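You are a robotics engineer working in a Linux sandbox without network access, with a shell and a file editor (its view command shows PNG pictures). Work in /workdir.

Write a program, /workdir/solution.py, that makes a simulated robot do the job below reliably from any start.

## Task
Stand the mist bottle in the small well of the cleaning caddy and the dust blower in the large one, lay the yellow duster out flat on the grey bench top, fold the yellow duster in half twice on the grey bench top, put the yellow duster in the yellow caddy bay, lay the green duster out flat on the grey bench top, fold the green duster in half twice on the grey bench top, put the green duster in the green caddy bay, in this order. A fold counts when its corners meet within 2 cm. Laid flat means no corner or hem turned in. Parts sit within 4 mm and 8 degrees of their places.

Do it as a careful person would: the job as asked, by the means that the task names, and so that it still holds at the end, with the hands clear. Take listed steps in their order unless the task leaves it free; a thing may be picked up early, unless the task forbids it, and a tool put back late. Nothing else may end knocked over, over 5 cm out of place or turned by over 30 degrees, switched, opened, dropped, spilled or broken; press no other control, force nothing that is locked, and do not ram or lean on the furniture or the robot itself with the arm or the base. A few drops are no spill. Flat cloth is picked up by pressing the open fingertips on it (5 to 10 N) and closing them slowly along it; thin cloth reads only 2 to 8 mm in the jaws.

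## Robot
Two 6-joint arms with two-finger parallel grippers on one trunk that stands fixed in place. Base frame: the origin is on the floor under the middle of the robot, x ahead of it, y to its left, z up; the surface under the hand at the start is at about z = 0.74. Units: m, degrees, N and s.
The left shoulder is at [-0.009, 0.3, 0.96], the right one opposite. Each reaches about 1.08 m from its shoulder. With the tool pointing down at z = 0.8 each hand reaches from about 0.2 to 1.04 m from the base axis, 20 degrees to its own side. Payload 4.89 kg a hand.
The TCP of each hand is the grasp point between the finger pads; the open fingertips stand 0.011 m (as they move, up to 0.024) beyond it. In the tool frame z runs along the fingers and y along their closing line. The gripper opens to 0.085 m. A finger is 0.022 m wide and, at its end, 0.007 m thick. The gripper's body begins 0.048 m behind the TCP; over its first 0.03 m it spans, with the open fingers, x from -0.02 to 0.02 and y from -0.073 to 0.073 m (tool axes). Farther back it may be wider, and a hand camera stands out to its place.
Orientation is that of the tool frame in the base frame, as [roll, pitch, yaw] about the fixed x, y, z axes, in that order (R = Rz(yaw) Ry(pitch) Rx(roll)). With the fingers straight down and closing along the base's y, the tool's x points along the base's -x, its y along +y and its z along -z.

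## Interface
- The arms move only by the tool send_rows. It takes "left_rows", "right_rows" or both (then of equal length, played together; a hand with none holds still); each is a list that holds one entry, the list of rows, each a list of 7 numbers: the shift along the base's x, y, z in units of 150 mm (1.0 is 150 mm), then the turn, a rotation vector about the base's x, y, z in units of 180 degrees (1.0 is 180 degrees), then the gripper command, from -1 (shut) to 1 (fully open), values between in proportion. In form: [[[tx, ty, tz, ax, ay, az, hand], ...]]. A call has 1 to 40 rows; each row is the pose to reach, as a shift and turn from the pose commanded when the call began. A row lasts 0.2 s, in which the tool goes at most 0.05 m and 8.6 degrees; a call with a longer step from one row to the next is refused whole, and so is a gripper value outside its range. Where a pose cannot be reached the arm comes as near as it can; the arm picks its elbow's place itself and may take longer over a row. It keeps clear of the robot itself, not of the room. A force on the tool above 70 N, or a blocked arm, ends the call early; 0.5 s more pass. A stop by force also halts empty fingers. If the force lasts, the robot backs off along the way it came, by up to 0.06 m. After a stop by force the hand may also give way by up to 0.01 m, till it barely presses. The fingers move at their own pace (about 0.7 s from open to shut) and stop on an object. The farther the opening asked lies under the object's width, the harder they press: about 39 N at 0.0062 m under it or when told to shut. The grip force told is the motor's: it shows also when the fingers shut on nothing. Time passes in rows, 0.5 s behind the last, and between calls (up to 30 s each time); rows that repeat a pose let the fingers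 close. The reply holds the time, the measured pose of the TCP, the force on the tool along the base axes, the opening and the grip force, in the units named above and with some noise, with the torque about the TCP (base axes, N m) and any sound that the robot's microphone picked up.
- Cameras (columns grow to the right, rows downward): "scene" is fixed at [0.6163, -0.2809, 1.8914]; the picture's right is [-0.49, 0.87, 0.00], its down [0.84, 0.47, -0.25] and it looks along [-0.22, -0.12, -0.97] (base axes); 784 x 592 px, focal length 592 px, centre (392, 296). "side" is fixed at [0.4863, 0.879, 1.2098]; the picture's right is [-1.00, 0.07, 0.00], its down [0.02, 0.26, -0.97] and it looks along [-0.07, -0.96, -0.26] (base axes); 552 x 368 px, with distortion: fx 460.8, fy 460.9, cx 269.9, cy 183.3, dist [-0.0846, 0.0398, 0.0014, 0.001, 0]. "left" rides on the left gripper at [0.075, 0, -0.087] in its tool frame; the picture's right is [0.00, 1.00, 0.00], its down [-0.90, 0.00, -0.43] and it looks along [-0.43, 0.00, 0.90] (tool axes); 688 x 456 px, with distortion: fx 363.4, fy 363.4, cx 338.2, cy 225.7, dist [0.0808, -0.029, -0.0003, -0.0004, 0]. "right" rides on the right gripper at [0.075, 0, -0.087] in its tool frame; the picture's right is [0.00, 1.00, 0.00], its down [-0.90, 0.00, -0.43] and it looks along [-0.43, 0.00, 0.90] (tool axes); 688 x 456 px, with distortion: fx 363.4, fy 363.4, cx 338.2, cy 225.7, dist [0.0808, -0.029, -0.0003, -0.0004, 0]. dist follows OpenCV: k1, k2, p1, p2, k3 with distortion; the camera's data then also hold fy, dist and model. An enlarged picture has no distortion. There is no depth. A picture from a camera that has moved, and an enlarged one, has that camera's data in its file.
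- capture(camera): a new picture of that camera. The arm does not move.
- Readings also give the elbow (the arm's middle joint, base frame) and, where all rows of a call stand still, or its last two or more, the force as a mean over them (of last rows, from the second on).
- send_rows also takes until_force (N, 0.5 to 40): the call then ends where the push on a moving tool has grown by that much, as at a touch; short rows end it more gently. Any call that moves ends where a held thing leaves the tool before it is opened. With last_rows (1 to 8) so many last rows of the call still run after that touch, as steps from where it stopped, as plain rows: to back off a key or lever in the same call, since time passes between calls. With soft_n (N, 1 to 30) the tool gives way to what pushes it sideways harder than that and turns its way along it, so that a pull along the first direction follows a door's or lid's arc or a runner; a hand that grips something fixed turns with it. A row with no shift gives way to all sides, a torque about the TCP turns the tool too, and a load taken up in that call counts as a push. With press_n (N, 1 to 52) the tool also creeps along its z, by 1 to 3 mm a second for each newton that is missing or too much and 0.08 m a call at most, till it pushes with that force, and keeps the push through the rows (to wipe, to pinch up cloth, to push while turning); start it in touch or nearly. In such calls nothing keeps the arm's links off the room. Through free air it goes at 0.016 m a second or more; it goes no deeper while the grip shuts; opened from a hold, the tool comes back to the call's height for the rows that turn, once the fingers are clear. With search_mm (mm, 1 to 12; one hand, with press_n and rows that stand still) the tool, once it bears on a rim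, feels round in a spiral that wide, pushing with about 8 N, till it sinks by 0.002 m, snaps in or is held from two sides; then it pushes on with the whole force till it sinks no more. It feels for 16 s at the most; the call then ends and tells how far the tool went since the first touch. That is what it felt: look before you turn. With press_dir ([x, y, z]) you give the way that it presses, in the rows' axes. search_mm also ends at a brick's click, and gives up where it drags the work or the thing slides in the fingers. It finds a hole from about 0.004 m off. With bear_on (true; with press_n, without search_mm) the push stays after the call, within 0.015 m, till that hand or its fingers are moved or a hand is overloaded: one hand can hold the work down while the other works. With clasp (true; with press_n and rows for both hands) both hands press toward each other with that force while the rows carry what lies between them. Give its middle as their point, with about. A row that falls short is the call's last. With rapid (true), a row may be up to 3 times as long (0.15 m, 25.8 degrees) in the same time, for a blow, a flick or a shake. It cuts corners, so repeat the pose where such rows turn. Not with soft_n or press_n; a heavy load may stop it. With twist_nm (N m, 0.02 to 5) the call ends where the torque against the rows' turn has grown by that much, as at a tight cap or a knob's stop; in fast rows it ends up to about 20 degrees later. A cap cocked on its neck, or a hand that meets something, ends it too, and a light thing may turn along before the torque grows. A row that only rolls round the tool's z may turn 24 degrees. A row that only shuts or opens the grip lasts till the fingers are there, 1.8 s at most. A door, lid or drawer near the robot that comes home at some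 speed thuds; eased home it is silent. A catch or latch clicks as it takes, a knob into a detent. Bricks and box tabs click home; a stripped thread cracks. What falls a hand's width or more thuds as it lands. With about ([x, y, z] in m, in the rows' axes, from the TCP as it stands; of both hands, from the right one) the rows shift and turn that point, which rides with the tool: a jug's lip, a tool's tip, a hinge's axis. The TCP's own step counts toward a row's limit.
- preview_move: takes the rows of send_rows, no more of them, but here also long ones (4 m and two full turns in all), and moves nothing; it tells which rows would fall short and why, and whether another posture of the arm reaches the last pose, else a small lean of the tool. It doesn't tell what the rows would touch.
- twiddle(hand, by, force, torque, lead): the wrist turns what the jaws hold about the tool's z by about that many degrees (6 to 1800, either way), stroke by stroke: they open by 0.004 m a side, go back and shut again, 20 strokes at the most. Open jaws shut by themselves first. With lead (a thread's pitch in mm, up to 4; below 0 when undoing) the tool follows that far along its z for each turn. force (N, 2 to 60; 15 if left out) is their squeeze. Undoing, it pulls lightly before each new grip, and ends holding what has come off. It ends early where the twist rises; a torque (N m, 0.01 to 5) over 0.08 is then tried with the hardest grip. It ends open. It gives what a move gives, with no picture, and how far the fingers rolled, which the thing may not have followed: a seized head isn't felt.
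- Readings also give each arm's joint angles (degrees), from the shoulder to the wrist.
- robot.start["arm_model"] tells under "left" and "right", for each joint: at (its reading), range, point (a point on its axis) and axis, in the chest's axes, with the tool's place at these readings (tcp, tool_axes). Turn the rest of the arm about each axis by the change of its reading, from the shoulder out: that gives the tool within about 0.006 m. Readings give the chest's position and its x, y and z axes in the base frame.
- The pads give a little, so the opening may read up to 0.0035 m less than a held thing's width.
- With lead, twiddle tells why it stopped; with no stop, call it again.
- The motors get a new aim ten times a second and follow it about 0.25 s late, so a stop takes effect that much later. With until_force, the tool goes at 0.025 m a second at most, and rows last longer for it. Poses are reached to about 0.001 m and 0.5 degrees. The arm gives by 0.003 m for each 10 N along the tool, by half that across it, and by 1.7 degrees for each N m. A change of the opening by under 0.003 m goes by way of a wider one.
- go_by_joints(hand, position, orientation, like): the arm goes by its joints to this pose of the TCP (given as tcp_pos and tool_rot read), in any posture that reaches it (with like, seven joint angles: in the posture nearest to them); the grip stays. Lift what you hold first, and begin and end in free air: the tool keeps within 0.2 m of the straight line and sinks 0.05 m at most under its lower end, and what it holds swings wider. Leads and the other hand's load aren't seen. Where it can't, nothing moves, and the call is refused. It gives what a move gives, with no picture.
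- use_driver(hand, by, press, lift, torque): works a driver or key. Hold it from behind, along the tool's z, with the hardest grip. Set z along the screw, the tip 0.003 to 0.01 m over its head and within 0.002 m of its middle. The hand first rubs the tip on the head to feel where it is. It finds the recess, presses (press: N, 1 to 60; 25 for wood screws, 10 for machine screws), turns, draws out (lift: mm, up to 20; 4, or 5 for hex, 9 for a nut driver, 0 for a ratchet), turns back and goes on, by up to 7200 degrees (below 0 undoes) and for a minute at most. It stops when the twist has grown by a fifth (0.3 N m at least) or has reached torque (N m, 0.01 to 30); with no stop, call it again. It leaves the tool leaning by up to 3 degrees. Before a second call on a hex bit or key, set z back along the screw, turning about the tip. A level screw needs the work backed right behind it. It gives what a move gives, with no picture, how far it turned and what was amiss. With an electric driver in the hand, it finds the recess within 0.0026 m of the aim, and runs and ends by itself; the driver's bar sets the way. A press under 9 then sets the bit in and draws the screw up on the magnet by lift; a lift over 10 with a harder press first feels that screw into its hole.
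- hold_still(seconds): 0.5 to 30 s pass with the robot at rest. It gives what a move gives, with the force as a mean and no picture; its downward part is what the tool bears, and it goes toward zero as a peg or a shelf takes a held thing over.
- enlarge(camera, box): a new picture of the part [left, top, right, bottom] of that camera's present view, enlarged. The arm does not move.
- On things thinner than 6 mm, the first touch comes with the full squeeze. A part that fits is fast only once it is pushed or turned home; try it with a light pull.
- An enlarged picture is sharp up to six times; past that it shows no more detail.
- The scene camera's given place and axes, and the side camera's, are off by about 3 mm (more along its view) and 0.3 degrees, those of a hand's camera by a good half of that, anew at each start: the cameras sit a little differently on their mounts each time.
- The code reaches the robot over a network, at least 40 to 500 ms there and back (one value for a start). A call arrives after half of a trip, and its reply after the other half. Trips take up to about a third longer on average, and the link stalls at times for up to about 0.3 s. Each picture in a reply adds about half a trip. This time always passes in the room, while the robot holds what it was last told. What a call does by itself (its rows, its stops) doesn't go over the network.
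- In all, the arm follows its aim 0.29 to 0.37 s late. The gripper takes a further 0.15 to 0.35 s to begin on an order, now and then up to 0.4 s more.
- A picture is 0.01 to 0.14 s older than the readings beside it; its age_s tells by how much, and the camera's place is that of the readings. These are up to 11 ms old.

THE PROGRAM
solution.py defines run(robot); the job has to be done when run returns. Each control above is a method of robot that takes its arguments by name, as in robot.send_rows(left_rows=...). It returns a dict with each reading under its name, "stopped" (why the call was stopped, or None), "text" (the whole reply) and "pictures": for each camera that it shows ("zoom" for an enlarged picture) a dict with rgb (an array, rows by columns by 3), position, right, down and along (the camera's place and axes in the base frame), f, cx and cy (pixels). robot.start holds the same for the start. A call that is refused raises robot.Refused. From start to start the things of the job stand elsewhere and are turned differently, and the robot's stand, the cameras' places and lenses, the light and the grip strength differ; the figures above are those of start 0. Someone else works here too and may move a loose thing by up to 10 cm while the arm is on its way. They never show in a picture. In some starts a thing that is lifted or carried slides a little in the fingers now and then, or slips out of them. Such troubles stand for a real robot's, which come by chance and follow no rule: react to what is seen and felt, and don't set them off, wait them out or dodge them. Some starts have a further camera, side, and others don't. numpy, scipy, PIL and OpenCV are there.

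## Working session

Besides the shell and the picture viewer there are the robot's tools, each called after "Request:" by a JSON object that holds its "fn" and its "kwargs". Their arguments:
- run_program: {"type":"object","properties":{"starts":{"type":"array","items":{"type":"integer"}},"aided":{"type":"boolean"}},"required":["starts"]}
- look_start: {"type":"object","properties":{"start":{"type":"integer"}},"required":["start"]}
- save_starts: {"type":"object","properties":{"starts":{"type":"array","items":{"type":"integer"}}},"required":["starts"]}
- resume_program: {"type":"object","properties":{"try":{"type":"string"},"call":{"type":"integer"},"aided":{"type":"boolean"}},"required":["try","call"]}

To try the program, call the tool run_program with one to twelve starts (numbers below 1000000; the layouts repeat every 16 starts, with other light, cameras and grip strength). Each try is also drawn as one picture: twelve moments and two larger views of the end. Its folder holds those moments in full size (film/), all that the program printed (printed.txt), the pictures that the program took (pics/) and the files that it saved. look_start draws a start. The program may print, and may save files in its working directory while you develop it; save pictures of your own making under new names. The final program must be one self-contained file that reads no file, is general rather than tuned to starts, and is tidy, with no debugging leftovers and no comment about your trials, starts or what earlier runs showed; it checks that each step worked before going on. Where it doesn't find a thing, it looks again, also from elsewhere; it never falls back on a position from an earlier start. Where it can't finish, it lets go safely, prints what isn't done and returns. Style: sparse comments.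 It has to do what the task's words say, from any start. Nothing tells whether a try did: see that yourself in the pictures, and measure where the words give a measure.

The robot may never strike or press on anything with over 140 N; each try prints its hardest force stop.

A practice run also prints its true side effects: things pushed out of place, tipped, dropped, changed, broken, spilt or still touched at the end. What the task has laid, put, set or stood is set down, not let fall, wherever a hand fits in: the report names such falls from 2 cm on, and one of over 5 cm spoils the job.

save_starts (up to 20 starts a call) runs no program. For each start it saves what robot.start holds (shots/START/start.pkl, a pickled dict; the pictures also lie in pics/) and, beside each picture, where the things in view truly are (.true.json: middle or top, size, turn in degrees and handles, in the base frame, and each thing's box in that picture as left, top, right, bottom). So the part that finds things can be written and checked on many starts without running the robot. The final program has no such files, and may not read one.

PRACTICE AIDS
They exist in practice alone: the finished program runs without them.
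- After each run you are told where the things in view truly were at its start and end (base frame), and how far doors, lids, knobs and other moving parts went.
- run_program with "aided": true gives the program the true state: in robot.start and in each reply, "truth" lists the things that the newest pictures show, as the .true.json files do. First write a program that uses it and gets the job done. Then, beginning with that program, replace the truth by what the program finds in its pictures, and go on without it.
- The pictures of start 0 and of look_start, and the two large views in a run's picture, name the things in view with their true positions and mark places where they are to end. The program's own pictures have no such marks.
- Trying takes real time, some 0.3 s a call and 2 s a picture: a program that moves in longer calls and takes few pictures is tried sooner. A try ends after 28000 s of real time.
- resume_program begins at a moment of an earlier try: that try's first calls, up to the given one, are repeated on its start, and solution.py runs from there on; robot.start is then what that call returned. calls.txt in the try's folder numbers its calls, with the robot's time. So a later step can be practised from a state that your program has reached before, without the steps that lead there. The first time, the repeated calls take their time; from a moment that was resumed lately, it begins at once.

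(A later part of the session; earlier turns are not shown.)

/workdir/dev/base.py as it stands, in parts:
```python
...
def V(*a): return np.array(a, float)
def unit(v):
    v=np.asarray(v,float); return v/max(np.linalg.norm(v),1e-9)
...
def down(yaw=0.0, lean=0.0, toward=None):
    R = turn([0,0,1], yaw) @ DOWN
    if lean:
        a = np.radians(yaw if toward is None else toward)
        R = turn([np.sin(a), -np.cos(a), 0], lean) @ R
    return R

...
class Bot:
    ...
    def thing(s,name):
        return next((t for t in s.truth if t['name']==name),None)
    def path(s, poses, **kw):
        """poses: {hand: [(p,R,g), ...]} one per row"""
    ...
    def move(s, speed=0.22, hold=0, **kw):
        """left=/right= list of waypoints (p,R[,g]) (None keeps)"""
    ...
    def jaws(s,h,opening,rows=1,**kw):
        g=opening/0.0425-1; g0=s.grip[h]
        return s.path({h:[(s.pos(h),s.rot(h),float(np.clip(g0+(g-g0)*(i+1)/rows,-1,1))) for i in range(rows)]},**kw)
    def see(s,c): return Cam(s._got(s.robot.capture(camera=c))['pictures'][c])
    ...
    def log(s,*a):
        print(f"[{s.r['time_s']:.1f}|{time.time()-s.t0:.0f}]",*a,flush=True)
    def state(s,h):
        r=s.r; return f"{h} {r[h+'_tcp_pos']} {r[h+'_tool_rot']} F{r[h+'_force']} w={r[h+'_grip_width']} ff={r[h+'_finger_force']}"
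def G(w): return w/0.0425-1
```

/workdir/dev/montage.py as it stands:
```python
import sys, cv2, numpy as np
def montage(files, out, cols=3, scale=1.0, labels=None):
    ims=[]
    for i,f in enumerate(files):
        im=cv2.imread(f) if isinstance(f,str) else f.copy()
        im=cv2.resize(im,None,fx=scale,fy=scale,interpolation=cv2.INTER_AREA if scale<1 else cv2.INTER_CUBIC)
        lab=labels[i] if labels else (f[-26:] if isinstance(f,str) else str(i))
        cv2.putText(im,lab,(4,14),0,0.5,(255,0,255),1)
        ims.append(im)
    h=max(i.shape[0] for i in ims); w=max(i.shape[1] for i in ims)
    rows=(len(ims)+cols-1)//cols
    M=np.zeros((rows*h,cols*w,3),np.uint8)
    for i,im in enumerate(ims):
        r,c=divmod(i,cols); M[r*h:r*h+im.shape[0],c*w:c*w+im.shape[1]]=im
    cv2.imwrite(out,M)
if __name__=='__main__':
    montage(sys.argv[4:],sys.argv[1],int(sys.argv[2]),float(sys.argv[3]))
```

View /tmp/m.png

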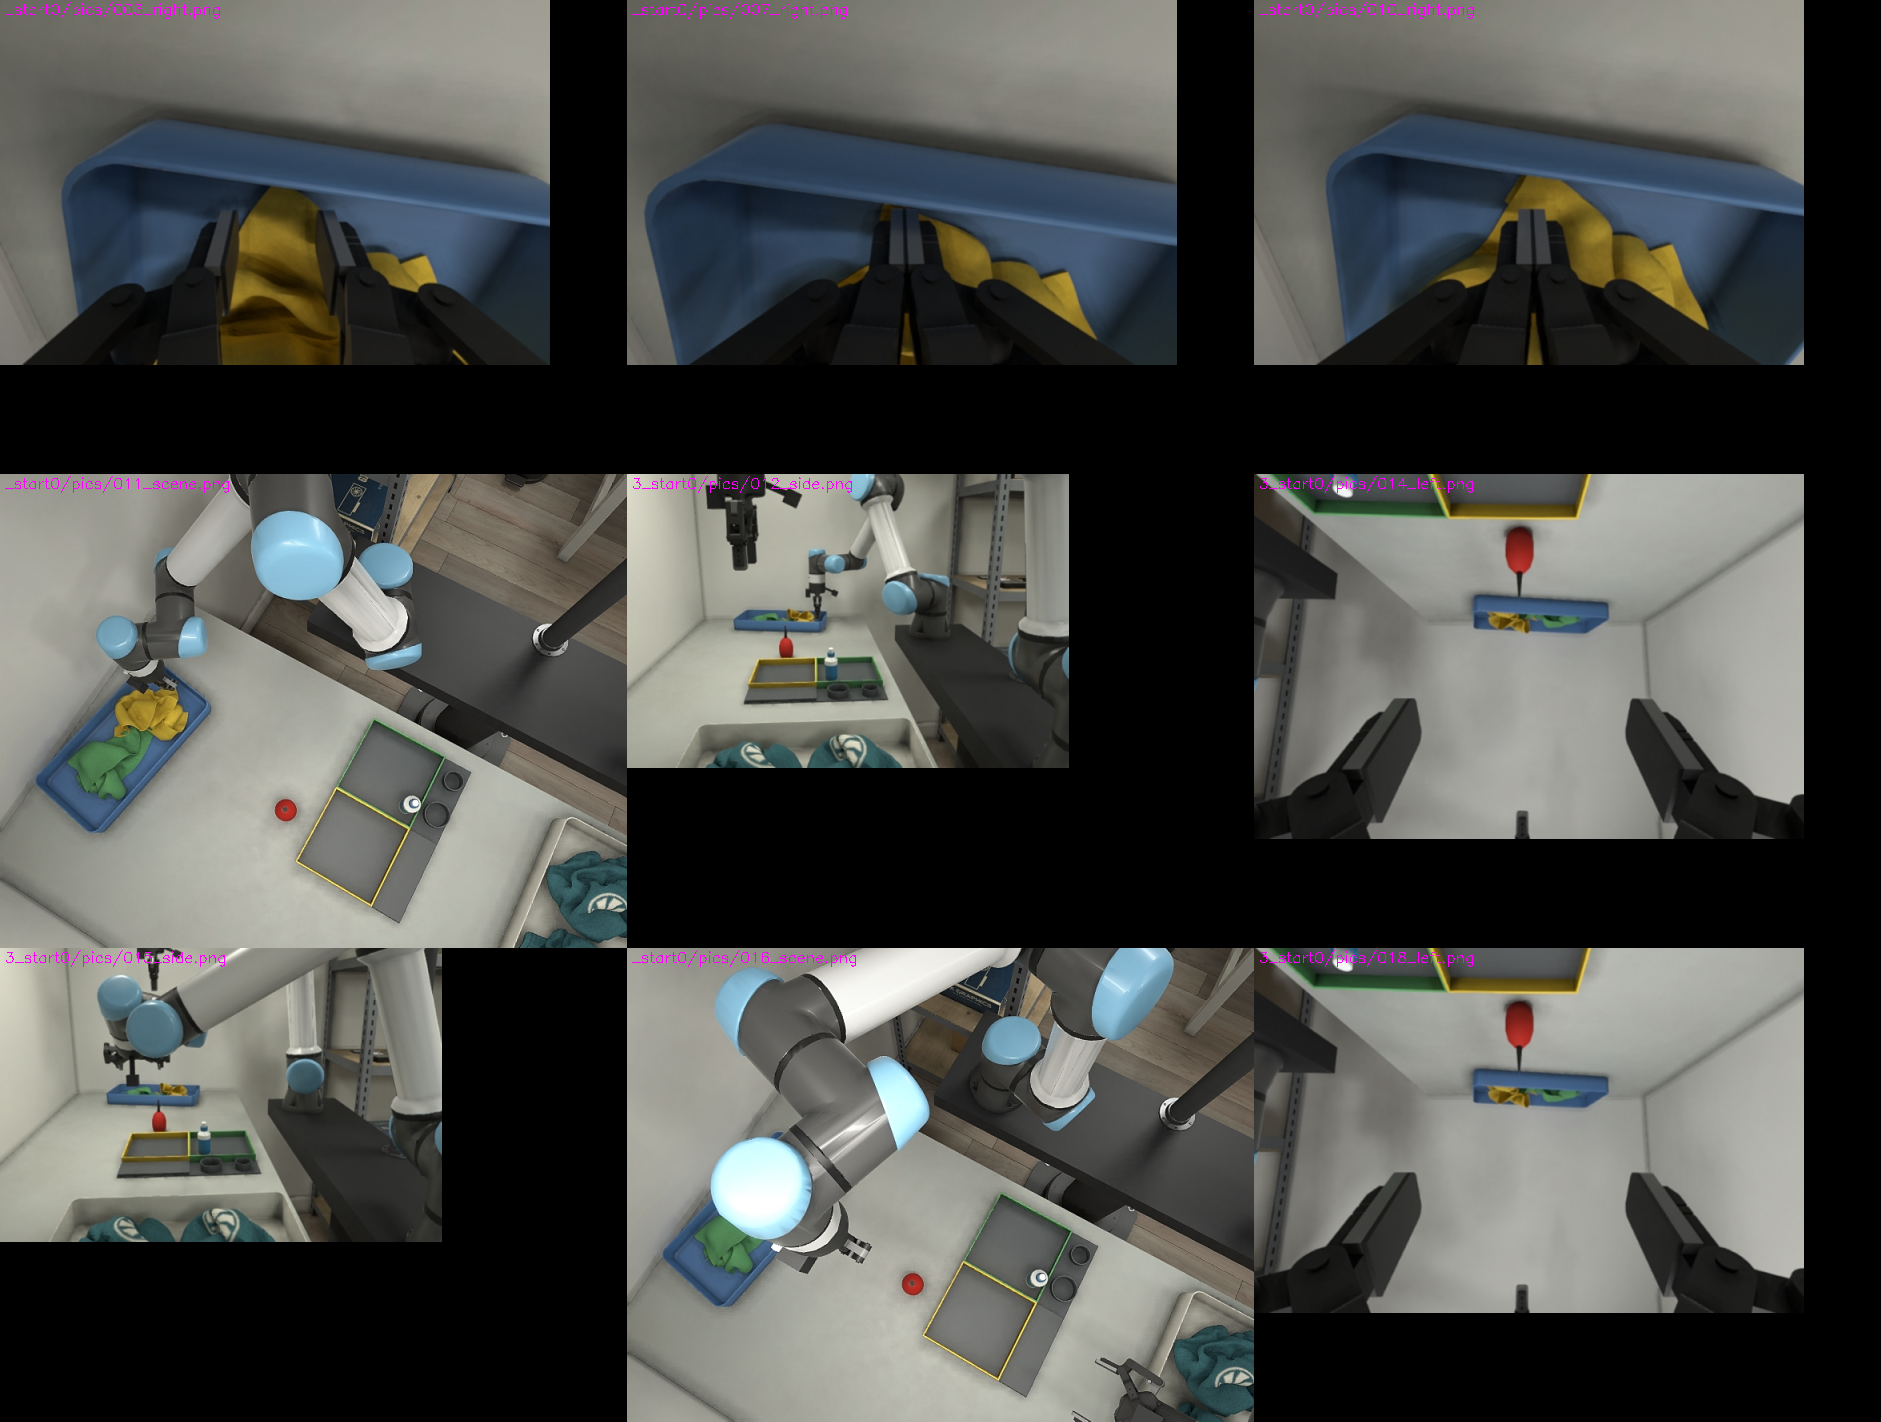

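```bash
cd /workdir; cat > solution.py <<'E'
import sys; sys.path.insert(0,'/workdir/dev')
from base import *
def run(robot):
    b=Bot(robot)
    def rep(tag):
        t=b.thing('yellow duster'); b.log(tag,b.state('right'), t and t['corners'], t and t['centre'])
    c=np.array(b.thing('yellow duster')['corners'][0]); m=np.array(b.thing('yellow duster')['centre'])
    p=c+unit((m-c)*V(1,1,0))*0.035
    yaw=b.thing('cloth tub')['yaw']+90
    if yaw>90: yaw-=180
    b.move(left=[(V(.6,.25,1.15),None)],right=[(V(p[0],p[1],0.9),down(yaw),G(0.07))])
    b.move(right=[(V(p[0],p[1],0.785),None)])
    b.see('right'); rep('above')
    b.move(right=[(V(p[0],p[1],0.745),None)],until_force=4,speed=0.03); rep('touch')
    b.jaws('right',0,rows=10,press_n=7); rep('pinch')
    b.see('right')
    b.move(right=[(V(p[0],p[1],0.85),None),(V(0.55,p[1],1.25),None)],speed=0.15); rep('lift')
    b.see('right'); b.see('scene'); b.see('side'); rep('lift')
    b.move(right=[(V(0.6,-0.45,1.25),None)],left=[(V(.6,0.0,1.05),down(-90,55))]); 
    b.see('left'); b.see('side'); b.see('scene'); rep('hang')
    robot.hold_still(seconds=2); b.see('left');  rep('hang')
E
```

```text
(no output)
```

Request:
{"fn": "run_program", "kwargs": {"starts": [0,6,10,14], "aided": true}}

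```text
start 0: the program ran to its end; ended at 29 s after 16 calls; force stops 0; side effects: cloth yellow is still touched; picture: runs/004_start0/film.png
truly, at the start (base frame, m): mist bottle middle [0.444, -0.123, 0.8], turned -54.0 degrees; dust blower middle [0.593, -0.365, 0.799], turned -172.0 degrees; yellow duster middle [0.555, -0.772, 0.765]; grey bench top top [0.648, -0.227, 0.74], turned -90.0 degrees; yellow caddy bay top [0.585, -0.192, 0.744], turned -90.0 degrees; green duster middle [0.712, -0.797, 0.762]; green caddy bay top [0.392, -0.192, 0.744], turned -90.0 degrees; cleaning caddy middle [0.488, -0.155, 0.753], turned -90.0 degrees; cloth tub middle [0.644, -0.78, 0.765], turned -99.0 degrees; teal t-shirt middle [0.607, 0.325, 0.774]; wash basket middle [0.51, 0.332, 0.775], turned -90.0 degrees
truly, at the end (base frame, m): mist bottle middle [0.444, -0.123, 0.8], turned -54.0 degrees; dust blower middle [0.593, -0.365, 0.799], turned -172.0 degrees; yellow duster middle [0.605, -0.453, 1.13]; grey bench top top [0.648, -0.227, 0.74], turned -90.0 degrees; yellow caddy bay top [0.585, -0.192, 0.744], turned -90.0 degrees; green duster middle [0.712, -0.797, 0.761]; green caddy bay top [0.392, -0.192, 0.744], turned -90.0 degrees; cleaning caddy middle [0.488, -0.155, 0.753], turned -90.0 degrees; teal t-shirt middle [0.607, 0.325, 0.774]
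[4.3|5] above right [0.4956, -0.7789, 0.7839] [-179.9, -0.1, 171.0] F[-0.1, 0.4, -0.9] w=0.0705 ff=0.0 [[0.462, -0.781, 0.751], [0.54, -0.847, 0.763], [0.646, -0.816, 0.77], [0.553, -0.68, 0.765]] [0.554, -0.772, 0.764]
   stopped: stopped in row 4 (right hand): the force on the tool changed by as much as was asked; the commanded pose now lies on the row's line, as far along as the tool got
[6.3|9] touch right [0.496, -0.7778, 0.7718] [-179.8, 0.0, 171.0] F[0.0, -0.3, -0.1] w=0.0705 ff=0.1 [[0.462, -0.768, 0.745], [0.564, -0.853, 0.78], [0.646, -0.816, 0.769], [0.555, -0.679, 0.765]] [0.554, -0.771, 0.762]
[15.9|44] pinch right [0.4966, -0.778, 0.7731] [-179.8, 0.1, 171.1] F[-0.9, 0.6, 7.1] w=0.0057 ff=6.1 [[0.468, -0.786, 0.753], [0.561, -0.86, 0.765], [0.648, -0.814, 0.769], [0.538, -0.692, 0.763]] [0.553, -0.783, 0.761]
[20.4|61] lift right [0.5507, -0.7778, 1.2492] [180.0, -0.1, 171.2] F[0.0, 1.0, -0.6] w=0.0024 ff=38.9 [[0.498, -0.775, 1.194], [0.601, -0.828, 1.138], [0.61, -0.74, 1.145], [0.523, -0.729, 0.987]] [0.557, -0.782, 1.131]
[20.4|66] lift right [0.5507, -0.7778, 1.2492] [180.0, -0.1, 171.2] F[0.0, 1.0, -0.6] w=0.0024 ff=38.9 [[0.5, -0.778, 1.166], [0.599, -0.829, 1.138], [0.611, -0.741, 1.145], [0.498, -0.746, 1.036]] [0.557, -0.782, 1.131]
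[24.7|78] hang right [0.5997, -0.4484, 1.2481] [-179.9, 0.0, 171.2] F[0.4, -0.6, 0.4] w=0.0024 ff=39.0 [[0.549, -0.449, 1.165], [0.65, -0.498, 1.137], [0.659, -0.41, 1.144], [0.567, -0.401, 0.985]] [0.605, -0.453, 1.13]
[24.7|83] hang right [0.5997, -0.4484, 1.2481] [-179.9, 0.0, 171.2] F[0.4, -0.6, 0.4] w=0.0024 ff=39.0 [[0.549, -0.449, 1.165], [0.65, -0.497, 1.137], [0.659, -0.409, 1.145], [0.567, -0.401, 0.985]] [0.606, -0.452, 1.13]

start 6: the program ran to its end; ended at 28 s after 16 calls; force stops 0; side effects: cloth yellow is still touched; picture: runs/004_start6/film.png
truly, at the start (base frame, m): mist bottle middle [0.475, -0.026, 0.8], turned -90.0 degrees; dust blower middle [0.513, 0.097, 0.811], turned -49.0 degrees; yellow duster middle [0.459, -0.617, 0.765]; grey bench top top [0.598, -0.077, 0.74], turned -90.0 degrees; yellow caddy bay top [0.535, -0.042, 0.744], turned -90.0 degrees; green duster middle [0.617, -0.629, 0.762]; green caddy bay top [0.342, -0.042, 0.744], turned -90.0 degrees; cleaning caddy middle [0.438, -0.005, 0.753], turned -90.0 degrees; cloth tub middle [0.547, -0.618, 0.765], turned -94.0 degrees
truly, at the end (base frame, m): mist bottle middle [0.475, -0.026, 0.8], turned -90.0 degrees; dust blower middle [0.513, 0.097, 0.811], turned -49.0 degrees; yellow duster middle [0.642, -0.448, 1.194]; grey bench top top [0.598, -0.077, 0.74], turned -90.0 degrees; yellow caddy bay top [0.535, -0.042, 0.744], turned -90.0 degrees; green duster middle [0.617, -0.629, 0.761]; green caddy bay top [0.342, -0.042, 0.744], turned -90.0 degrees; cleaning caddy middle [0.438, -0.005, 0.753], turned -90.0 degrees
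[4.7|5] above right [0.4007, -0.6287, 0.7847] [179.8, -0.2, 176.0] F[-0.1, -0.2, -0.7] w=0.0704 ff=0.0 [[0.366, -0.635, 0.749], [0.465, -0.697, 0.763], [0.553, -0.653, 0.77], [0.447, -0.526, 0.765]] [0.458, -0.617, 0.764]
   stopped: stopped in row 4 (right hand): the force on the tool changed by as much as was asked; the commanded pose now lies on the row's line, as far along as the tool got
[6.6|10] touch right [0.4006, -0.6287, 0.7713] [179.8, -0.1, 176.0] F[1.0, -0.2, -0.4] w=0.0704 ff=0.0 [[0.366, -0.629, 0.745], [0.465, -0.696, 0.763], [0.553, -0.653, 0.77], [0.45, -0.525, 0.766]] [0.458, -0.617, 0.762]
[15.7|45] pinch right [0.4007, -0.6289, 0.7723] [-179.8, 0.2, 175.7] F[1.2, 0.3, 6.6] w=0.0034 ff=13.1 [[0.385, -0.581, 0.745], [0.464, -0.698, 0.766], [0.555, -0.654, 0.767], [0.452, -0.542, 0.758]] [0.452, -0.626, 0.762]
[20.4|62] lift right [0.5502, -0.6285, 1.2465] [-179.9, -0.1, 175.8] F[0.6, -0.3, -0.1] w=0.0034 ff=11.5 [[0.547, -0.584, 1.071], [0.572, -0.689, 1.176], [0.627, -0.685, 1.201], [0.627, -0.587, 1.205]] [0.592, -0.628, 1.188]
[20.4|67] lift right [0.5502, -0.6285, 1.2465] [-179.9, -0.1, 175.8] F[0.6, -0.3, -0.1] w=0.0034 ff=11.5 [[0.55, -0.582, 1.07], [0.573, -0.689, 1.176], [0.627, -0.685, 1.201], [0.603, -0.569, 1.106]] [0.593, -0.628, 1.189]
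[24.6|79] hang right [0.5996, -0.4494, 1.2516] [-179.8, -0.1, 175.8] F[0.1, 0.1, -0.4] w=0.0034 ff=11.2 [[0.602, -0.401, 1.075], [0.622, -0.51, 1.181], [0.677, -0.506, 1.205], [0.655, -0.39, 1.111]] [0.643, -0.448, 1.194]
[24.6|86] hang right [0.5996, -0.4494, 1.2516] [-179.8, -0.1, 175.8] F[0.1, 0.1, -0.4] w=0.0034 ff=11.2 [[0.6, -0.403, 1.075], [0.622, -0.509, 1.181], [0.677, -0.506, 1.205], [0.678, -0.408, 1.211]] [0.642, -0.448, 1.194]

start 10: the program ran to its end; ended at 24 s after 16 calls; force stops 0; side effects: none; picture: runs/004_start10/film.png
truly, at the start (base frame, m): mist bottle middle [0.432, -0.196, 0.796], turned -65.0 degrees; dust blower middle [0.66, 0.138, 0.799], turned -106.0 degrees; yellow duster middle [0.366, -0.531, 0.765]; grey bench top top [0.598, -0.077, 0.74], turned -90.0 degrees; yellow caddy bay top [0.535, -0.042, 0.744], turned -90.0 degrees; green duster middle [0.523, -0.553, 0.762]; green caddy bay top [0.342, -0.042, 0.744], turned -90.0 degrees; cloth tub middle [0.454, -0.537, 0.765], turned -98.0 degrees; cleaning caddy middle [0.438, -0.005, 0.753], turned -90.0 degrees
truly, at the end (base frame, m): mist bottle middle [0.432, -0.196, 0.796], turned -65.0 degrees; dust blower middle [0.66, 0.138, 0.799], turned -106.0 degrees; yellow duster middle [0.364, -0.542, 0.762]; grey bench top top [0.598, -0.077, 0.74], turned -90.0 degrees; yellow caddy bay top [0.535, -0.042, 0.744], turned -90.0 degrees; green duster middle [0.523, -0.553, 0.761]; green caddy bay top [0.342, -0.042, 0.744], turned -90.0 degrees; cleaning caddy middle [0.438, -0.005, 0.753], turned -90.0 degrees
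[4.4|5] above right [0.3067, -0.5386, 0.7846] [-179.8, 0.0, 171.9] F[1.0, -0.4, 0.0] w=0.0707 ff=0.1 [[0.272, -0.543, 0.747], [0.352, -0.606, 0.763], [0.457, -0.573, 0.771], [0.36, -0.44, 0.766]] [0.365, -0.531, 0.763]
   stopped: stopped in row 4 (right hand): the force on the tool changed by as much as was asked; the commanded pose now lies on the row's line, as far along as the tool got
[6.1|10] touch right [0.3062, -0.5381, 0.7718] [-179.8, 0.0, 171.9] F[0.1, 0.5, 0.0] w=0.0707 ff=0.1 [[0.272, -0.539, 0.745], [0.352, -0.606, 0.763], [0.458, -0.573, 0.77], [0.361, -0.439, 0.765]] [0.364, -0.531, 0.762]
[15.2|41] pinch right [0.3071, -0.5388, 0.7737] [-179.7, 0.2, 172.2] F[-0.5, 0.4, 7.4] w=0.0077 ff=5.4 [[0.272, -0.553, 0.745], [0.392, -0.619, 0.768], [0.459, -0.57, 0.771], [0.349, -0.448, 0.764]] [0.364, -0.542, 0.761]
   stopped: stopped in row 5 (right hand): the held thing left the tool; the commanded pose is now the measured one
[16.8|48] lift right [0.3096, -0.5392, 0.8475] [-179.6, 0.5, 172.2] F[-0.4, 0.2, -1.0] w=0.0 ff=17.6 [[0.267, -0.555, 0.745], [0.392, -0.619, 0.768], [0.459, -0.57, 0.771], [0.35, -0.447, 0.763]] [0.364, -0.542, 0.762]
[16.8|52] lift right [0.3096, -0.5392, 0.8475] [-179.6, 0.5, 172.2] F[-0.4, 0.2, -1.0] w=0.0 ff=17.6 [[0.267, -0.555, 0.745], [0.392, -0.619, 0.768], [0.459, -0.57, 0.771], [0.35, -0.447, 0.763]] [0.364, -0.542, 0.762]
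[20.6|57] hang right [0.5989, -0.4469, 1.252] [-179.3, 0.5, 172.2] F[0.5, 0.1, 0.0] w=0.0 ff=17.9 [[0.267, -0.555, 0.745], [0.392, -0.619, 0.768], [0.459, -0.57, 0.771], [0.35, -0.447, 0.763]] [0.364, -0.542, 0.762]
[20.6|60] hang right [0.5989, -0.4469, 1.252] [-179.3, 0.5, 172.2] F[0.5, 0.1, 0.0] w=0.0 ff=17.9 [[0.267, -0.555, 0.745], [0.392, -0.619, 0.768], [0.459, -0.57, 0.771], [0.35, -0.447, 0.763]] [0.364, -0.542, 0.762]

start 14: the program ran to its end; ended at 27 s after 16 calls; force stops 0; side effects: cloth yellow is still touched; picture: runs/004_start14/film.png
truly, at the start (base frame, m): mist bottle middle [0.604, -0.214, 0.8], turned -43.0 degrees; dust blower middle [0.656, -0.367, 0.799], turned -107.0 degrees; yellow duster middle [0.396, -0.7, 0.765]; grey bench top top [0.648, -0.227, 0.74], turned -90.0 degrees; yellow caddy bay top [0.585, -0.192, 0.744], turned -90.0 degrees; green duster middle [0.555, -0.683, 0.762]; green caddy bay top [0.392, -0.192, 0.744], turned -90.0 degrees; cloth tub middle [0.484, -0.685, 0.765], turned -84.0 degrees; cleaning caddy middle [0.488, -0.155, 0.753], turned -90.0 degrees
truly, at the end (base frame, m): mist bottle middle [0.604, -0.214, 0.8], turned -43.0 degrees; dust blower middle [0.656, -0.367, 0.799], turned -107.0 degrees; yellow duster middle [0.622, -0.452, 1.149]; grey bench top top [0.648, -0.227, 0.74], turned -90.0 degrees; yellow caddy bay top [0.585, -0.192, 0.744], turned -90.0 degrees; green duster middle [0.554, -0.683, 0.761]; green caddy bay top [0.392, -0.192, 0.744], turned -90.0 degrees; cleaning caddy middle [0.488, -0.155, 0.753], turned -90.0 degrees; teal t-shirt middle [0.607, 0.325, 0.774]
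[3.8|5] above right [0.3423, -0.723, 0.7856] [-180.0, -0.2, -174.1] F[-0.1, -0.1, 1.0] w=0.0703 ff=0.1 [[0.308, -0.734, 0.749], [0.402, -0.776, 0.763], [0.496, -0.718, 0.77], [0.369, -0.613, 0.765]] [0.396, -0.701, 0.764]
   stopped: stopped in row 6 (right hand): the force on the tool changed by as much as was asked; the commanded pose now lies on the row's line, as far along as the tool got
[5.9|11] touch right [0.3418, -0.7218, 0.7647] [179.9, -0.1, -174.2] F[0.2, -1.0, 2.2] w=0.0703 ff=0.4 [[0.305, -0.724, 0.745], [0.427, -0.776, 0.78], [0.496, -0.718, 0.769], [0.37, -0.612, 0.766]] [0.395, -0.7, 0.762]
[14.3|44] pinch right [0.3417, -0.7217, 0.7722] [179.9, 0.3, -173.8] F[-0.8, 0.1, 6.4] w=0.0052 ff=6.1 [[0.318, -0.739, 0.754], [0.434, -0.777, 0.768], [0.497, -0.717, 0.768], [0.355, -0.624, 0.763]] [0.395, -0.708, 0.761]
[19.1|62] lift right [0.5494, -0.7214, 1.2479] [-180.0, 0.1, -173.8] F[-1.1, 0.1, -0.8] w=0.0037 ff=2.7 [[0.514, -0.746, 1.123], [0.618, -0.771, 1.165], [0.63, -0.704, 1.136], [0.508, -0.659, 1.021]] [0.572, -0.725, 1.148]
[19.1|67] lift right [0.5494, -0.7214, 1.2479] [-180.0, 0.1, -173.8] F[-1.1, 0.1, -0.8] w=0.0037 ff=2.7 [[0.514, -0.746, 1.122], [0.618, -0.771, 1.165], [0.63, -0.704, 1.136], [0.508, -0.659, 1.021]] [0.572, -0.725, 1.148]
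[23.2|78] hang right [0.6005, -0.4493, 1.2489] [-180.0, 0.1, -173.8] F[-0.7, 1.1, -0.9] w=0.0037 ff=2.7 [[0.564, -0.472, 1.123], [0.669, -0.496, 1.164], [0.68, -0.428, 1.137], [0.555, -0.382, 1.024]] [0.622, -0.451, 1.149]
[23.2|83] hang right [0.6005, -0.4493, 1.2489] [-180.0, 0.1, -173.8] F[-0.7, 1.1, -0.9] w=0.0037 ff=2.7 [[0.564, -0.475, 1.124], [0.669, -0.498, 1.165], [0.669, -0.413, 1.141], [0.554, -0.388, 1.023]] [0.622, -0.453, 1.149]
```

```bash
cd /workdir; ls runs; tail -n 20 runs/004*/printed.txt; ls -l --time-style=full-iso runs/*/pics/000_left.png runs/*/film.png
```

```text
002_start0
003_start0
004_start0
004_start10
004_start14
004_start6
==> runs/004_start0/printed.txt <==
[4.3|5] above right [0.4956, -0.7789, 0.7839] [-179.9, -0.1, 171.0] F[-0.1, 0.4, -0.9] w=0.0705 ff=0.0 [[0.462, -0.781, 0.751], [0.54, -0.847, 0.763], [0.646, -0.816, 0.77], [0.553, -0.68, 0.765]] [0.554, -0.772, 0.764]
   stopped: stopped in row 4 (right hand): the force on the tool changed by as much as was asked; the commanded pose now lies on the row's line, as far along as the tool got
[6.3|9] touch right [0.496, -0.7778, 0.7718] [-179.8, 0.0, 171.0] F[0.0, -0.3, -0.1] w=0.0705 ff=0.1 [[0.462, -0.768, 0.745], [0.564, -0.853, 0.78], [0.646, -0.816, 0.769], [0.555, -0.679, 0.765]] [0.554, -0.771, 0.762]
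[15.9|44] pinch right [0.4966, -0.778, 0.7731] [-179.8, 0.1, 171.1] F[-0.9, 0.6, 7.1] w=0.0057 ff=6.1 [[0.468, -0.786, 0.753], [0.561, -0.86, 0.765], [0.648, -0.814, 0.769], [0.538, -0.692, 0.763]] [0.553, -0.783, 0.761]
[20.4|61] lift right [0.5507, -0.7778, 1.2492] [180.0, -0.1, 171.2] F[0.0, 1.0, -0.6] w=0.0024 ff=38.9 [[0.498, -0.775, 1.194], [0.601, -0.828, 1.138], [0.61, -0.74, 1.145], [0.523, -0.729, 0.987]] [0.557, -0.782, 1.131]
[20.4|66] lift right [0.5507, -0.7778, 1.2492] [180.0, -0.1, 171.2] F[0.0, 1.0, -0.6] w=0.0024 ff=38.9 [[0.5, -0.778, 1.166], [0.599, -0.829, 1.138], [0.611, -0.741, 1.145], [0.498, -0.746, 1.036]] [0.557, -0.782, 1.131]
[24.7|78] hang right [0.5997, -0.4484, 1.2481] [-179.9, 0.0, 171.2] F[0.4, -0.6, 0.4] w=0.0024 ff=39.0 [[0.549, -0.449, 1.165], [0.65, -0.498, 1.137], [0.659, -0.41, 1.144], [0.567, -0.401, 0.985]] [0.605, -0.453, 1.13]
[24.7|83] hang right [0.5997, -0.4484, 1.2481] [-179.9, 0.0, 171.2] F[0.4, -0.6, 0.4] w=0.0024 ff=39.0 [[0.549, -0.449, 1.165], [0.65, -0.497, 1.137], [0.659, -0.409, 1.145], [0.567, -0.401, 0.985]] [0.606, -0.452, 1.13]

==> runs/004_start10/printed.txt <==
[4.4|5] above right [0.3067, -0.5386, 0.7846] [-179.8, 0.0, 171.9] F[1.0, -0.4, 0.0] w=0.0707 ff=0.1 [[0.272, -0.543, 0.747], [0.352, -0.606, 0.763], [0.457, -0.573, 0.771], [0.36, -0.44, 0.766]] [0.365, -0.531, 0.763]
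   stopped: stopped in row 4 (right hand): the force on the tool changed by as much as was asked; the commanded pose now lies on the row's line, as far along as the tool got
[6.1|10] touch right [0.3062, -0.5381, 0.7718] [-179.8, 0.0, 171.9] F[0.1, 0.5, 0.0] w=0.0707 ff=0.1 [[0.272, -0.539, 0.745], [0.352, -0.606, 0.763], [0.458, -0.573, 0.77], [0.361, -0.439, 0.765]] [0.364, -0.531, 0.762]
[15.2|41] pinch right [0.3071, -0.5388, 0.7737] [-179.7, 0.2, 172.2] F[-0.5, 0.4, 7.4] w=0.0077 ff=5.4 [[0.272, -0.553, 0.745], [0.392, -0.619, 0.768], [0.459, -0.57, 0.771], [0.349, -0.448, 0.764]] [0.364, -0.542, 0.761]
   stopped: stopped in row 5 (right hand): the held thing left the tool; the commanded pose is now the measured one
[16.8|48] lift right [0.3096, -0.5392, 0.8475] [-179.6, 0.5, 172.2] F[-0.4, 0.2, -1.0] w=0.0 ff=17.6 [[0.267, -0.555, 0.745], [0.392, -0.619, 0.768], [0.459, -0.57, 0.771], [0.35, -0.447, 0.763]] [0.364, -0.542, 0.762]
[16.8|52] lift right [0.3096, -0.5392, 0.8475] [-179.6, 0.5, 172.2] F[-0.4, 0.2, -1.0] w=0.0 ff=17.6 [[0.267, -0.555, 0.745], [0.392, -0.619, 0.768], [0.459, -0.57, 0.771], [0.35, -0.447, 0.763]] [0.364, -0.542, 0.762]
[20.6|57] hang right [0.5989, -0.4469, 1.252] [-179.3, 0.5, 172.2] F[0.5, 0.1, 0.0] w=0.0 ff=17.9 [[0.267, -0.555, 0.745], [0.392, -0.619, 0.768], [0.459, -0.57, 0.771], [0.35, -0.447, 0.763]] [0.364, -0.542, 0.762]
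[20.6|60] hang right [0.5989, -0.4469, 1.252] [-179.3, 0.5, 172.2] F[0.5, 0.1, 0.0] w=0.0 ff=17.9 [[0.267, -0.555, 0.745], [0.392, -0.619, 0.768], [0.459, -0.57, 0.771], [0.35, -0.447, 0.763]] [0.364, -0.542, 0.762]

==> runs/004_start14/printed.txt <==
[3.8|5] above right [0.3423, -0.723, 0.7856] [-180.0, -0.2, -174.1] F[-0.1, -0.1, 1.0] w=0.0703 ff=0.1 [[0.308, -0.734, 0.749], [0.402, -0.776, 0.763], [0.496, -0.718, 0.77], [0.369, -0.613, 0.765]] [0.396, -0.701, 0.764]
   stopped: stopped in row 6 (right hand): the force on the tool changed by as much as was asked; the commanded pose now lies on the row's line, as far along as the tool got
[5.9|11] touch right [0.3418, -0.7218, 0.7647] [179.9, -0.1, -174.2] F[0.2, -1.0, 2.2] w=0.0703 ff=0.4 [[0.305, -0.724, 0.745], [0.427, -0.776, 0.78], [0.496, -0.718, 0.769], [0.37, -0.612, 0.766]] [0.395, -0.7, 0.762]
[14.3|44] pinch right [0.3417, -0.7217, 0.7722] [179.9, 0.3, -173.8] F[-0.8, 0.1, 6.4] w=0.0052 ff=6.1 [[0.318, -0.739, 0.754], [0.434, -0.777, 0.768], [0.497, -0.717, 0.768], [0.355, -0.624, 0.763]] [0.395, -0.708, 0.761]
[19.1|62] lift right [0.5494, -0.7214, 1.2479] [-180.0, 0.1, -173.8] F[-1.1, 0.1, -0.8] w=0.0037 ff=2.7 [[0.514, -0.746, 1.123], [0.618, -0.771, 1.165], [0.63, -0.704, 1.136], [0.508, -0.659, 1.021]] [0.572, -0.725, 1.148]
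[19.1|67] lift right [0.5494, -0.7214, 1.2479] [-180.0, 0.1, -173.8] F[-1.1, 0.1, -0.8] w=0.0037 ff=2.7 [[0.514, -0.746, 1.122], [0.618, -0.771, 1.165], [0.63, -0.704, 1.136], [0.508, -0.659, 1.021]] [0.572, -0.725, 1.148]
[23.2|78] hang right [0.6005, -0.4493, 1.2489] [-180.0, 0.1, -173.8] F[-0.7, 1.1, -0.9] w=0.0037 ff=2.7 [[0.564, -0.472, 1.123], [0.669, -0.496, 1.164], [0.68, -0.428, 1.137], [0.555, -0.382, 1.024]] [0.622, -0.451, 1.149]
[23.2|83] hang right [0.6005, -0.4493, 1.2489] [-180.0, 0.1, -173.8] F[-0.7, 1.1, -0.9] w=0.0037 ff=2.7 [[0.564, -0.475, 1.124], [0.669, -0.498, 1.165], [0.669, -0.413, 1.141], [0.554, -0.388, 1.023]] [0.622, -0.453, 1.149]

==> runs/004_start6/printed.txt <==
[4.7|5] above right [0.4007, -0.6287, 0.7847] [179.8, -0.2, 176.0] F[-0.1, -0.2, -0.7] w=0.0704 ff=0.0 [[0.366, -0.635, 0.749], [0.465, -0.697, 0.763], [0.553, -0.653, 0.77], [0.447, -0.526, 0.765]] [0.458, -0.617, 0.764]
   stopped: stopped in row 4 (right hand): the force on the tool changed by as much as was asked; the commanded pose now lies on the row's line, as far along as the tool got
[6.6|10] touch right [0.4006, -0.6287, 0.7713] [179.8, -0.1, 176.0] F[1.0, -0.2, -0.4] w=0.0704 ff=0.0 [[0.366, -0.629, 0.745], [0.465, -0.696, 0.763], [0.553, -0.653, 0.77], [0.45, -0.525, 0.766]] [0.458, -0.617, 0.762]
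[15.7|45] pinch right [0.4007, -0.6289, 0.7723] [-179.8, 0.2, 175.7] F[1.2, 0.3, 6.6] w=0.0034 ff=13.1 [[0.385, -0.581, 0.745], [0.464, -0.698, 0.766], [0.555, -0.654, 0.767], [0.452, -0.542, 0.758]] [0.452, -0.626, 0.762]
[20.4|62] lift right [0.5502, -0.6285, 1.2465] [-179.9, -0.1, 175.8] F[0.6, -0.3, -0.1] w=0.0034 ff=11.5 [[0.547, -0.584, 1.071], [0.572, -0.689, 1.176], [0.627, -0.685, 1.201], [0.627, -0.587, 1.205]] [0.592, -0.628, 1.188]
[20.4|67] lift right [0.5502, -0.6285, 1.2465] [-179.9, -0.1, 175.8] F[0.6, -0.3, -0.1] w=0.0034 ff=11.5 [[0.55, -0.582, 1.07], [0.573, -0.689, 1.176], [0.627, -0.685, 1.201], [0.603, -0.569, 1.106]] [0.593, -0.628, 1.189]
[24.6|79] hang right [0.5996, -0.4494, 1.2516] [-179.8, -0.1, 175.8] F[0.1, 0.1, -0.4] w=0.0034 ff=11.2 [[0.602, -0.401, 1.075], [0.622, -0.51, 1.181], [0.677, -0.506, 1.205], [0.655, -0.39, 1.111]] [0.643, -0.448, 1.194]
[24.6|86] hang right [0.5996, -0.4494, 1.2516] [-179.8, -0.1, 175.8] F[0.1, 0.1, -0.4] w=0.0034 ff=11.2 [[0.6, -0.403, 1.075], [0.622, -0.509, 1.181], [0.677, -0.506, 1.205], [0.678, -0.408, 1.211]] [0.642, -0.448, 1.194]
-rw-r--r-- 1 agent agent 945589 1970-01-01 00:00:00.000000000 +0000 runs/002_start0/film.png
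-rw-r--r-- 1 agent agent 334662 1970-01-01 00:00:00.000000000 +0000 runs/002_start0/pics/000_left.png
-rw-r--r-- 1 agent agent 941707 1970-01-01 00:00:00.000000000 +0000 runs/003_start0/film.png
-rw-r--r-- 1 agent agent 334662 1970-01-01 00:00:00.000000000 +0000 runs/003_start0/pics/000_left.png
-rw-r--r-- 1 agent agent 959129 1970-01-01 00:00:00.000000000 +0000 runs/004_start0/film.png
-rw-r--r-- 1 agent agent 334662 1970-01-01 00:00:00.000000000 +0000 runs/004_start0/pics/000_left.png
-rw-r--r-- 1 agent agent 913871 1970-01-01 00:00:00.000000000 +0000 runs/004_start10/film.png
-rw-r--r-- 1 agent agent 329953 1970-01-01 00:00:00.000000000 +0000 runs/004_start10/pics/000_left.png
-rw-r--r-- 1 agent agent 926342 1970-01-01 00:00:00.000000000 +0000 runs/004_start14/film.png
-rw-r--r-- 1 agent agent 365274 1970-01-01 00:00:00.000000000 +0000 runs/004_start14/pics/000_left.png
-rw-r--r-- 1 agent agent 878573 1970-01-01 00:00:00.000000000 +0000 runs/004_start6/film.png
-rw-r--r-- 1 agent agent 312693 1970-01-01 00:00:00.000000000 +0000 runs/004_start6/pics/000_left.png
```

```bash
cd /workdir; python3 dev/montage.py /tmp/m.png 4 0.7 runs/004_start{0,6,14}/pics/{007_right,010_right,012_side,014_left}.png
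```

```text
[ WARN:0@0.024] global loadsave.cpp:275 findDecoder imread_('runs/004_start0/pics/007_right.png'): can't open/read file: check file path/integrity
Traceback (most recent call last):
  File "/workdir/dev/montage.py", line 17, in <module>
    montage(sys.argv[4:],sys.argv[1],int(sys.argv[2]),float(sys.argv[3]))
    ~~~~~~~^^^^^^^^^^^^^^^^^^^^^^^^^^^^^^^^^^^^^^^^^^^^^^^^^^^^^^^^^^^^^^
  File "/workdir/dev/montage.py", line 6, in montage
    im=cv2.resize(im,None,fx=scale,fy=scale,interpolation=cv2.INTER_AREA if scale<1 else cv2.INTER_CUBIC)
cv2.error: OpenCV(4.12.0) /io/opencv/modules/imgproc/src/resize.cpp:4208: error: (-215:Assertion failed) !ssize.empty() in function 'resize'
```

View /tmp/m.png

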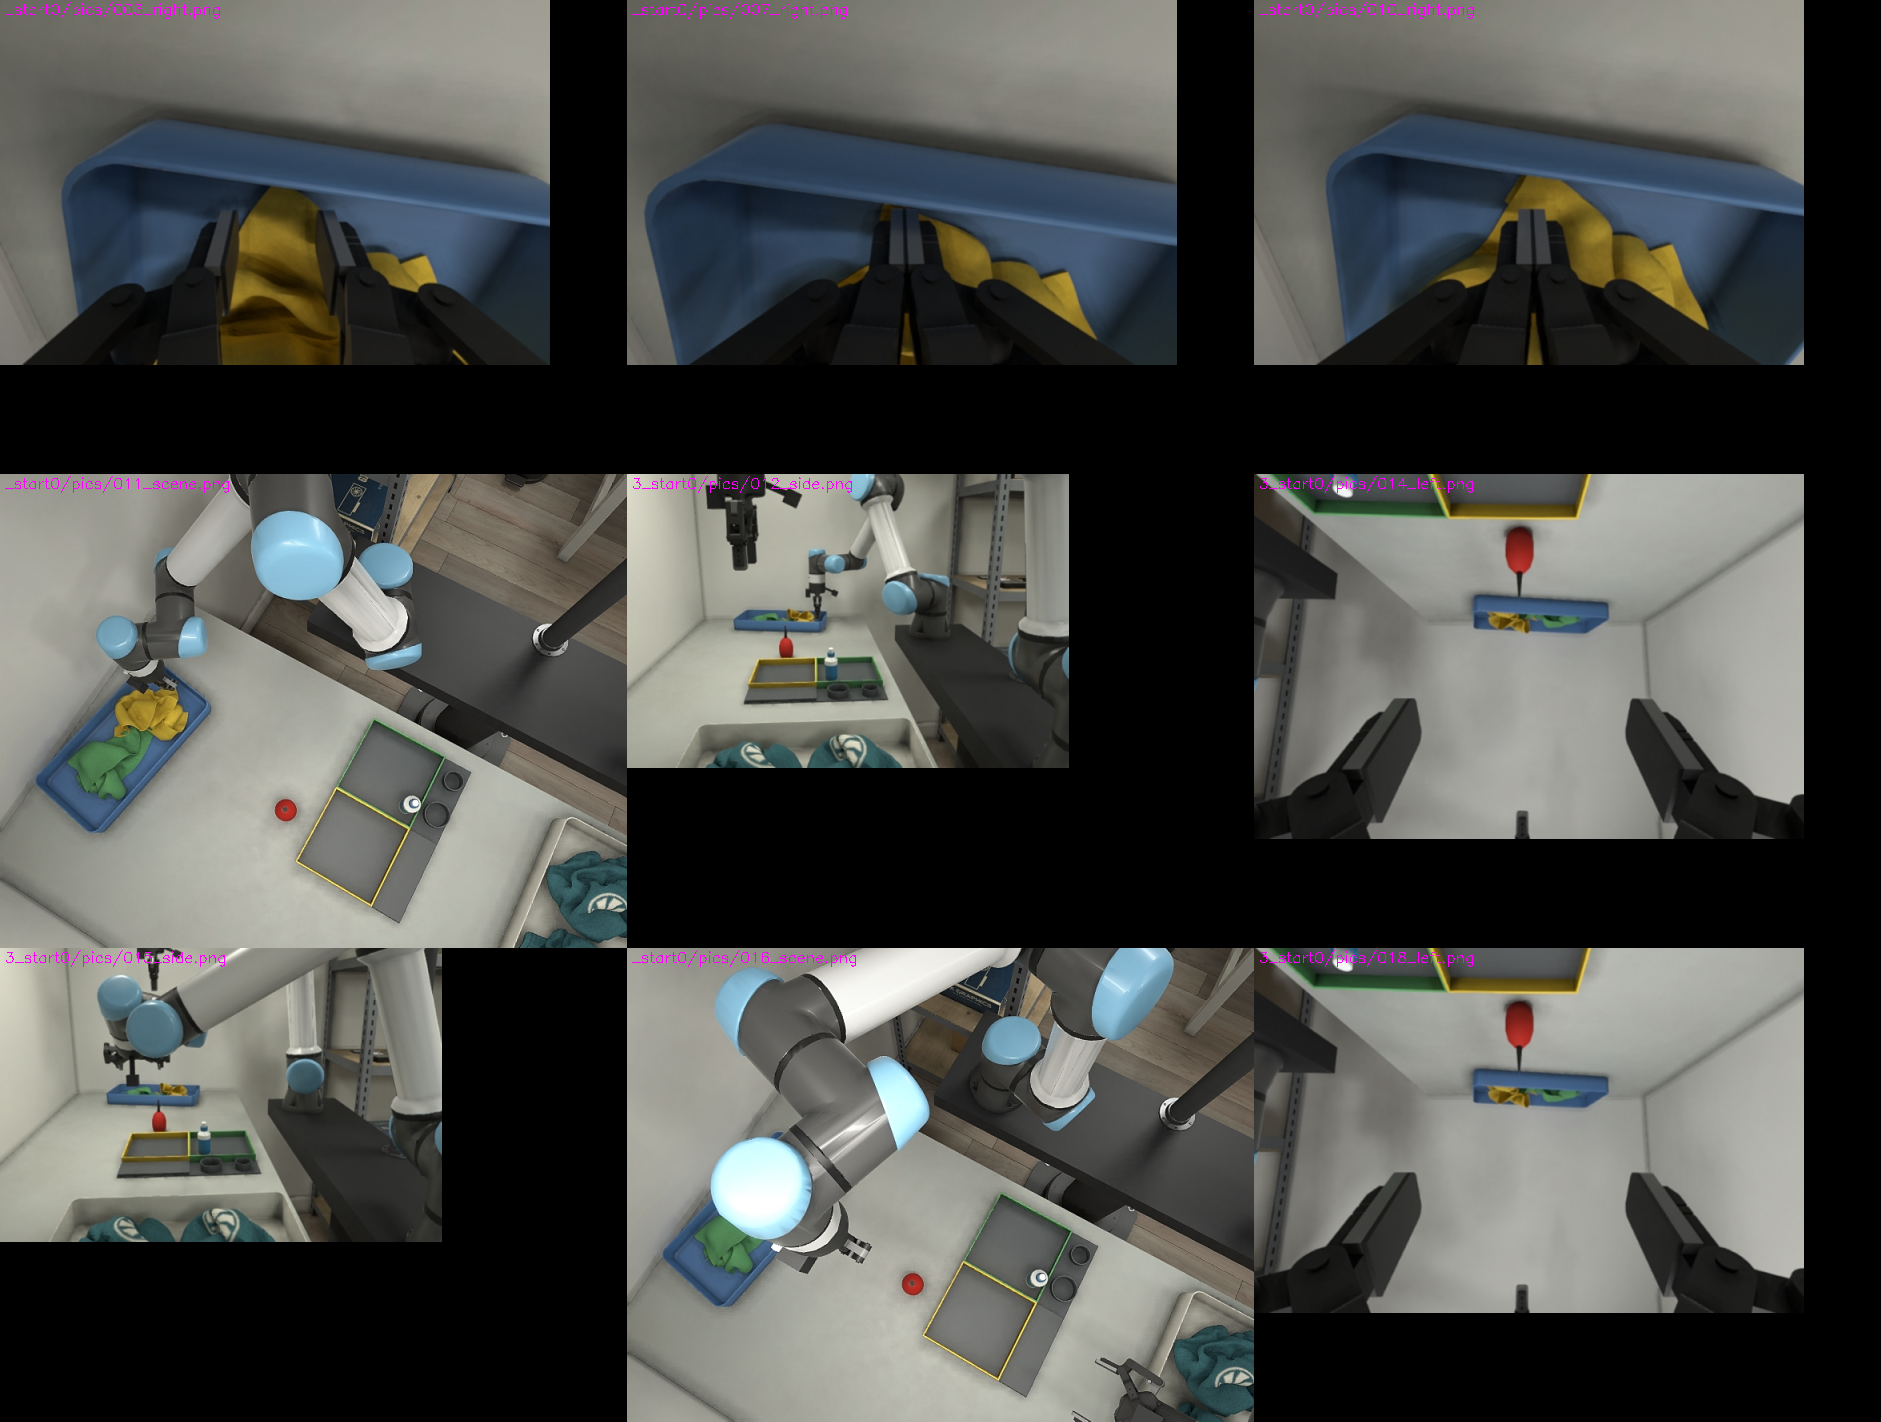

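```bash
cd /workdir; cat > dev/show.py <<'E'
import sys,glob,os
sys.path.insert(0,'/workdir/dev')
from montage import montage
# show.py cols scale "runglob" idx,idx,... 
cols=int(sys.argv[1]); sc=float(sys.argv[2]); files=[];labs=[]
for d in sorted(glob.glob('/workdir/runs/'+sys.argv[3])):
    fs=[f for f in sorted(glob.glob(d+'/pics/*.png')) if '/000_' not in f]
    idx=range(len(fs)) if len(sys.argv)<5 else eval('['+sys.argv[4]+']')
    for i in idx:
        if -len(fs)<=i<len(fs): files.append(fs[i]); labs.append(os.path.basename(d)+f' #{i} '+os.path.basename(fs[i]))
if os.path.exists('/tmp/m.png'): os.remove('/tmp/m.png')
montage(files,'/tmp/m.png',cols,sc,labs)
E
python3 dev/show.py 4 0.62 '004_start[061]*' 1,2,4,5
```

```text
(no output)
```

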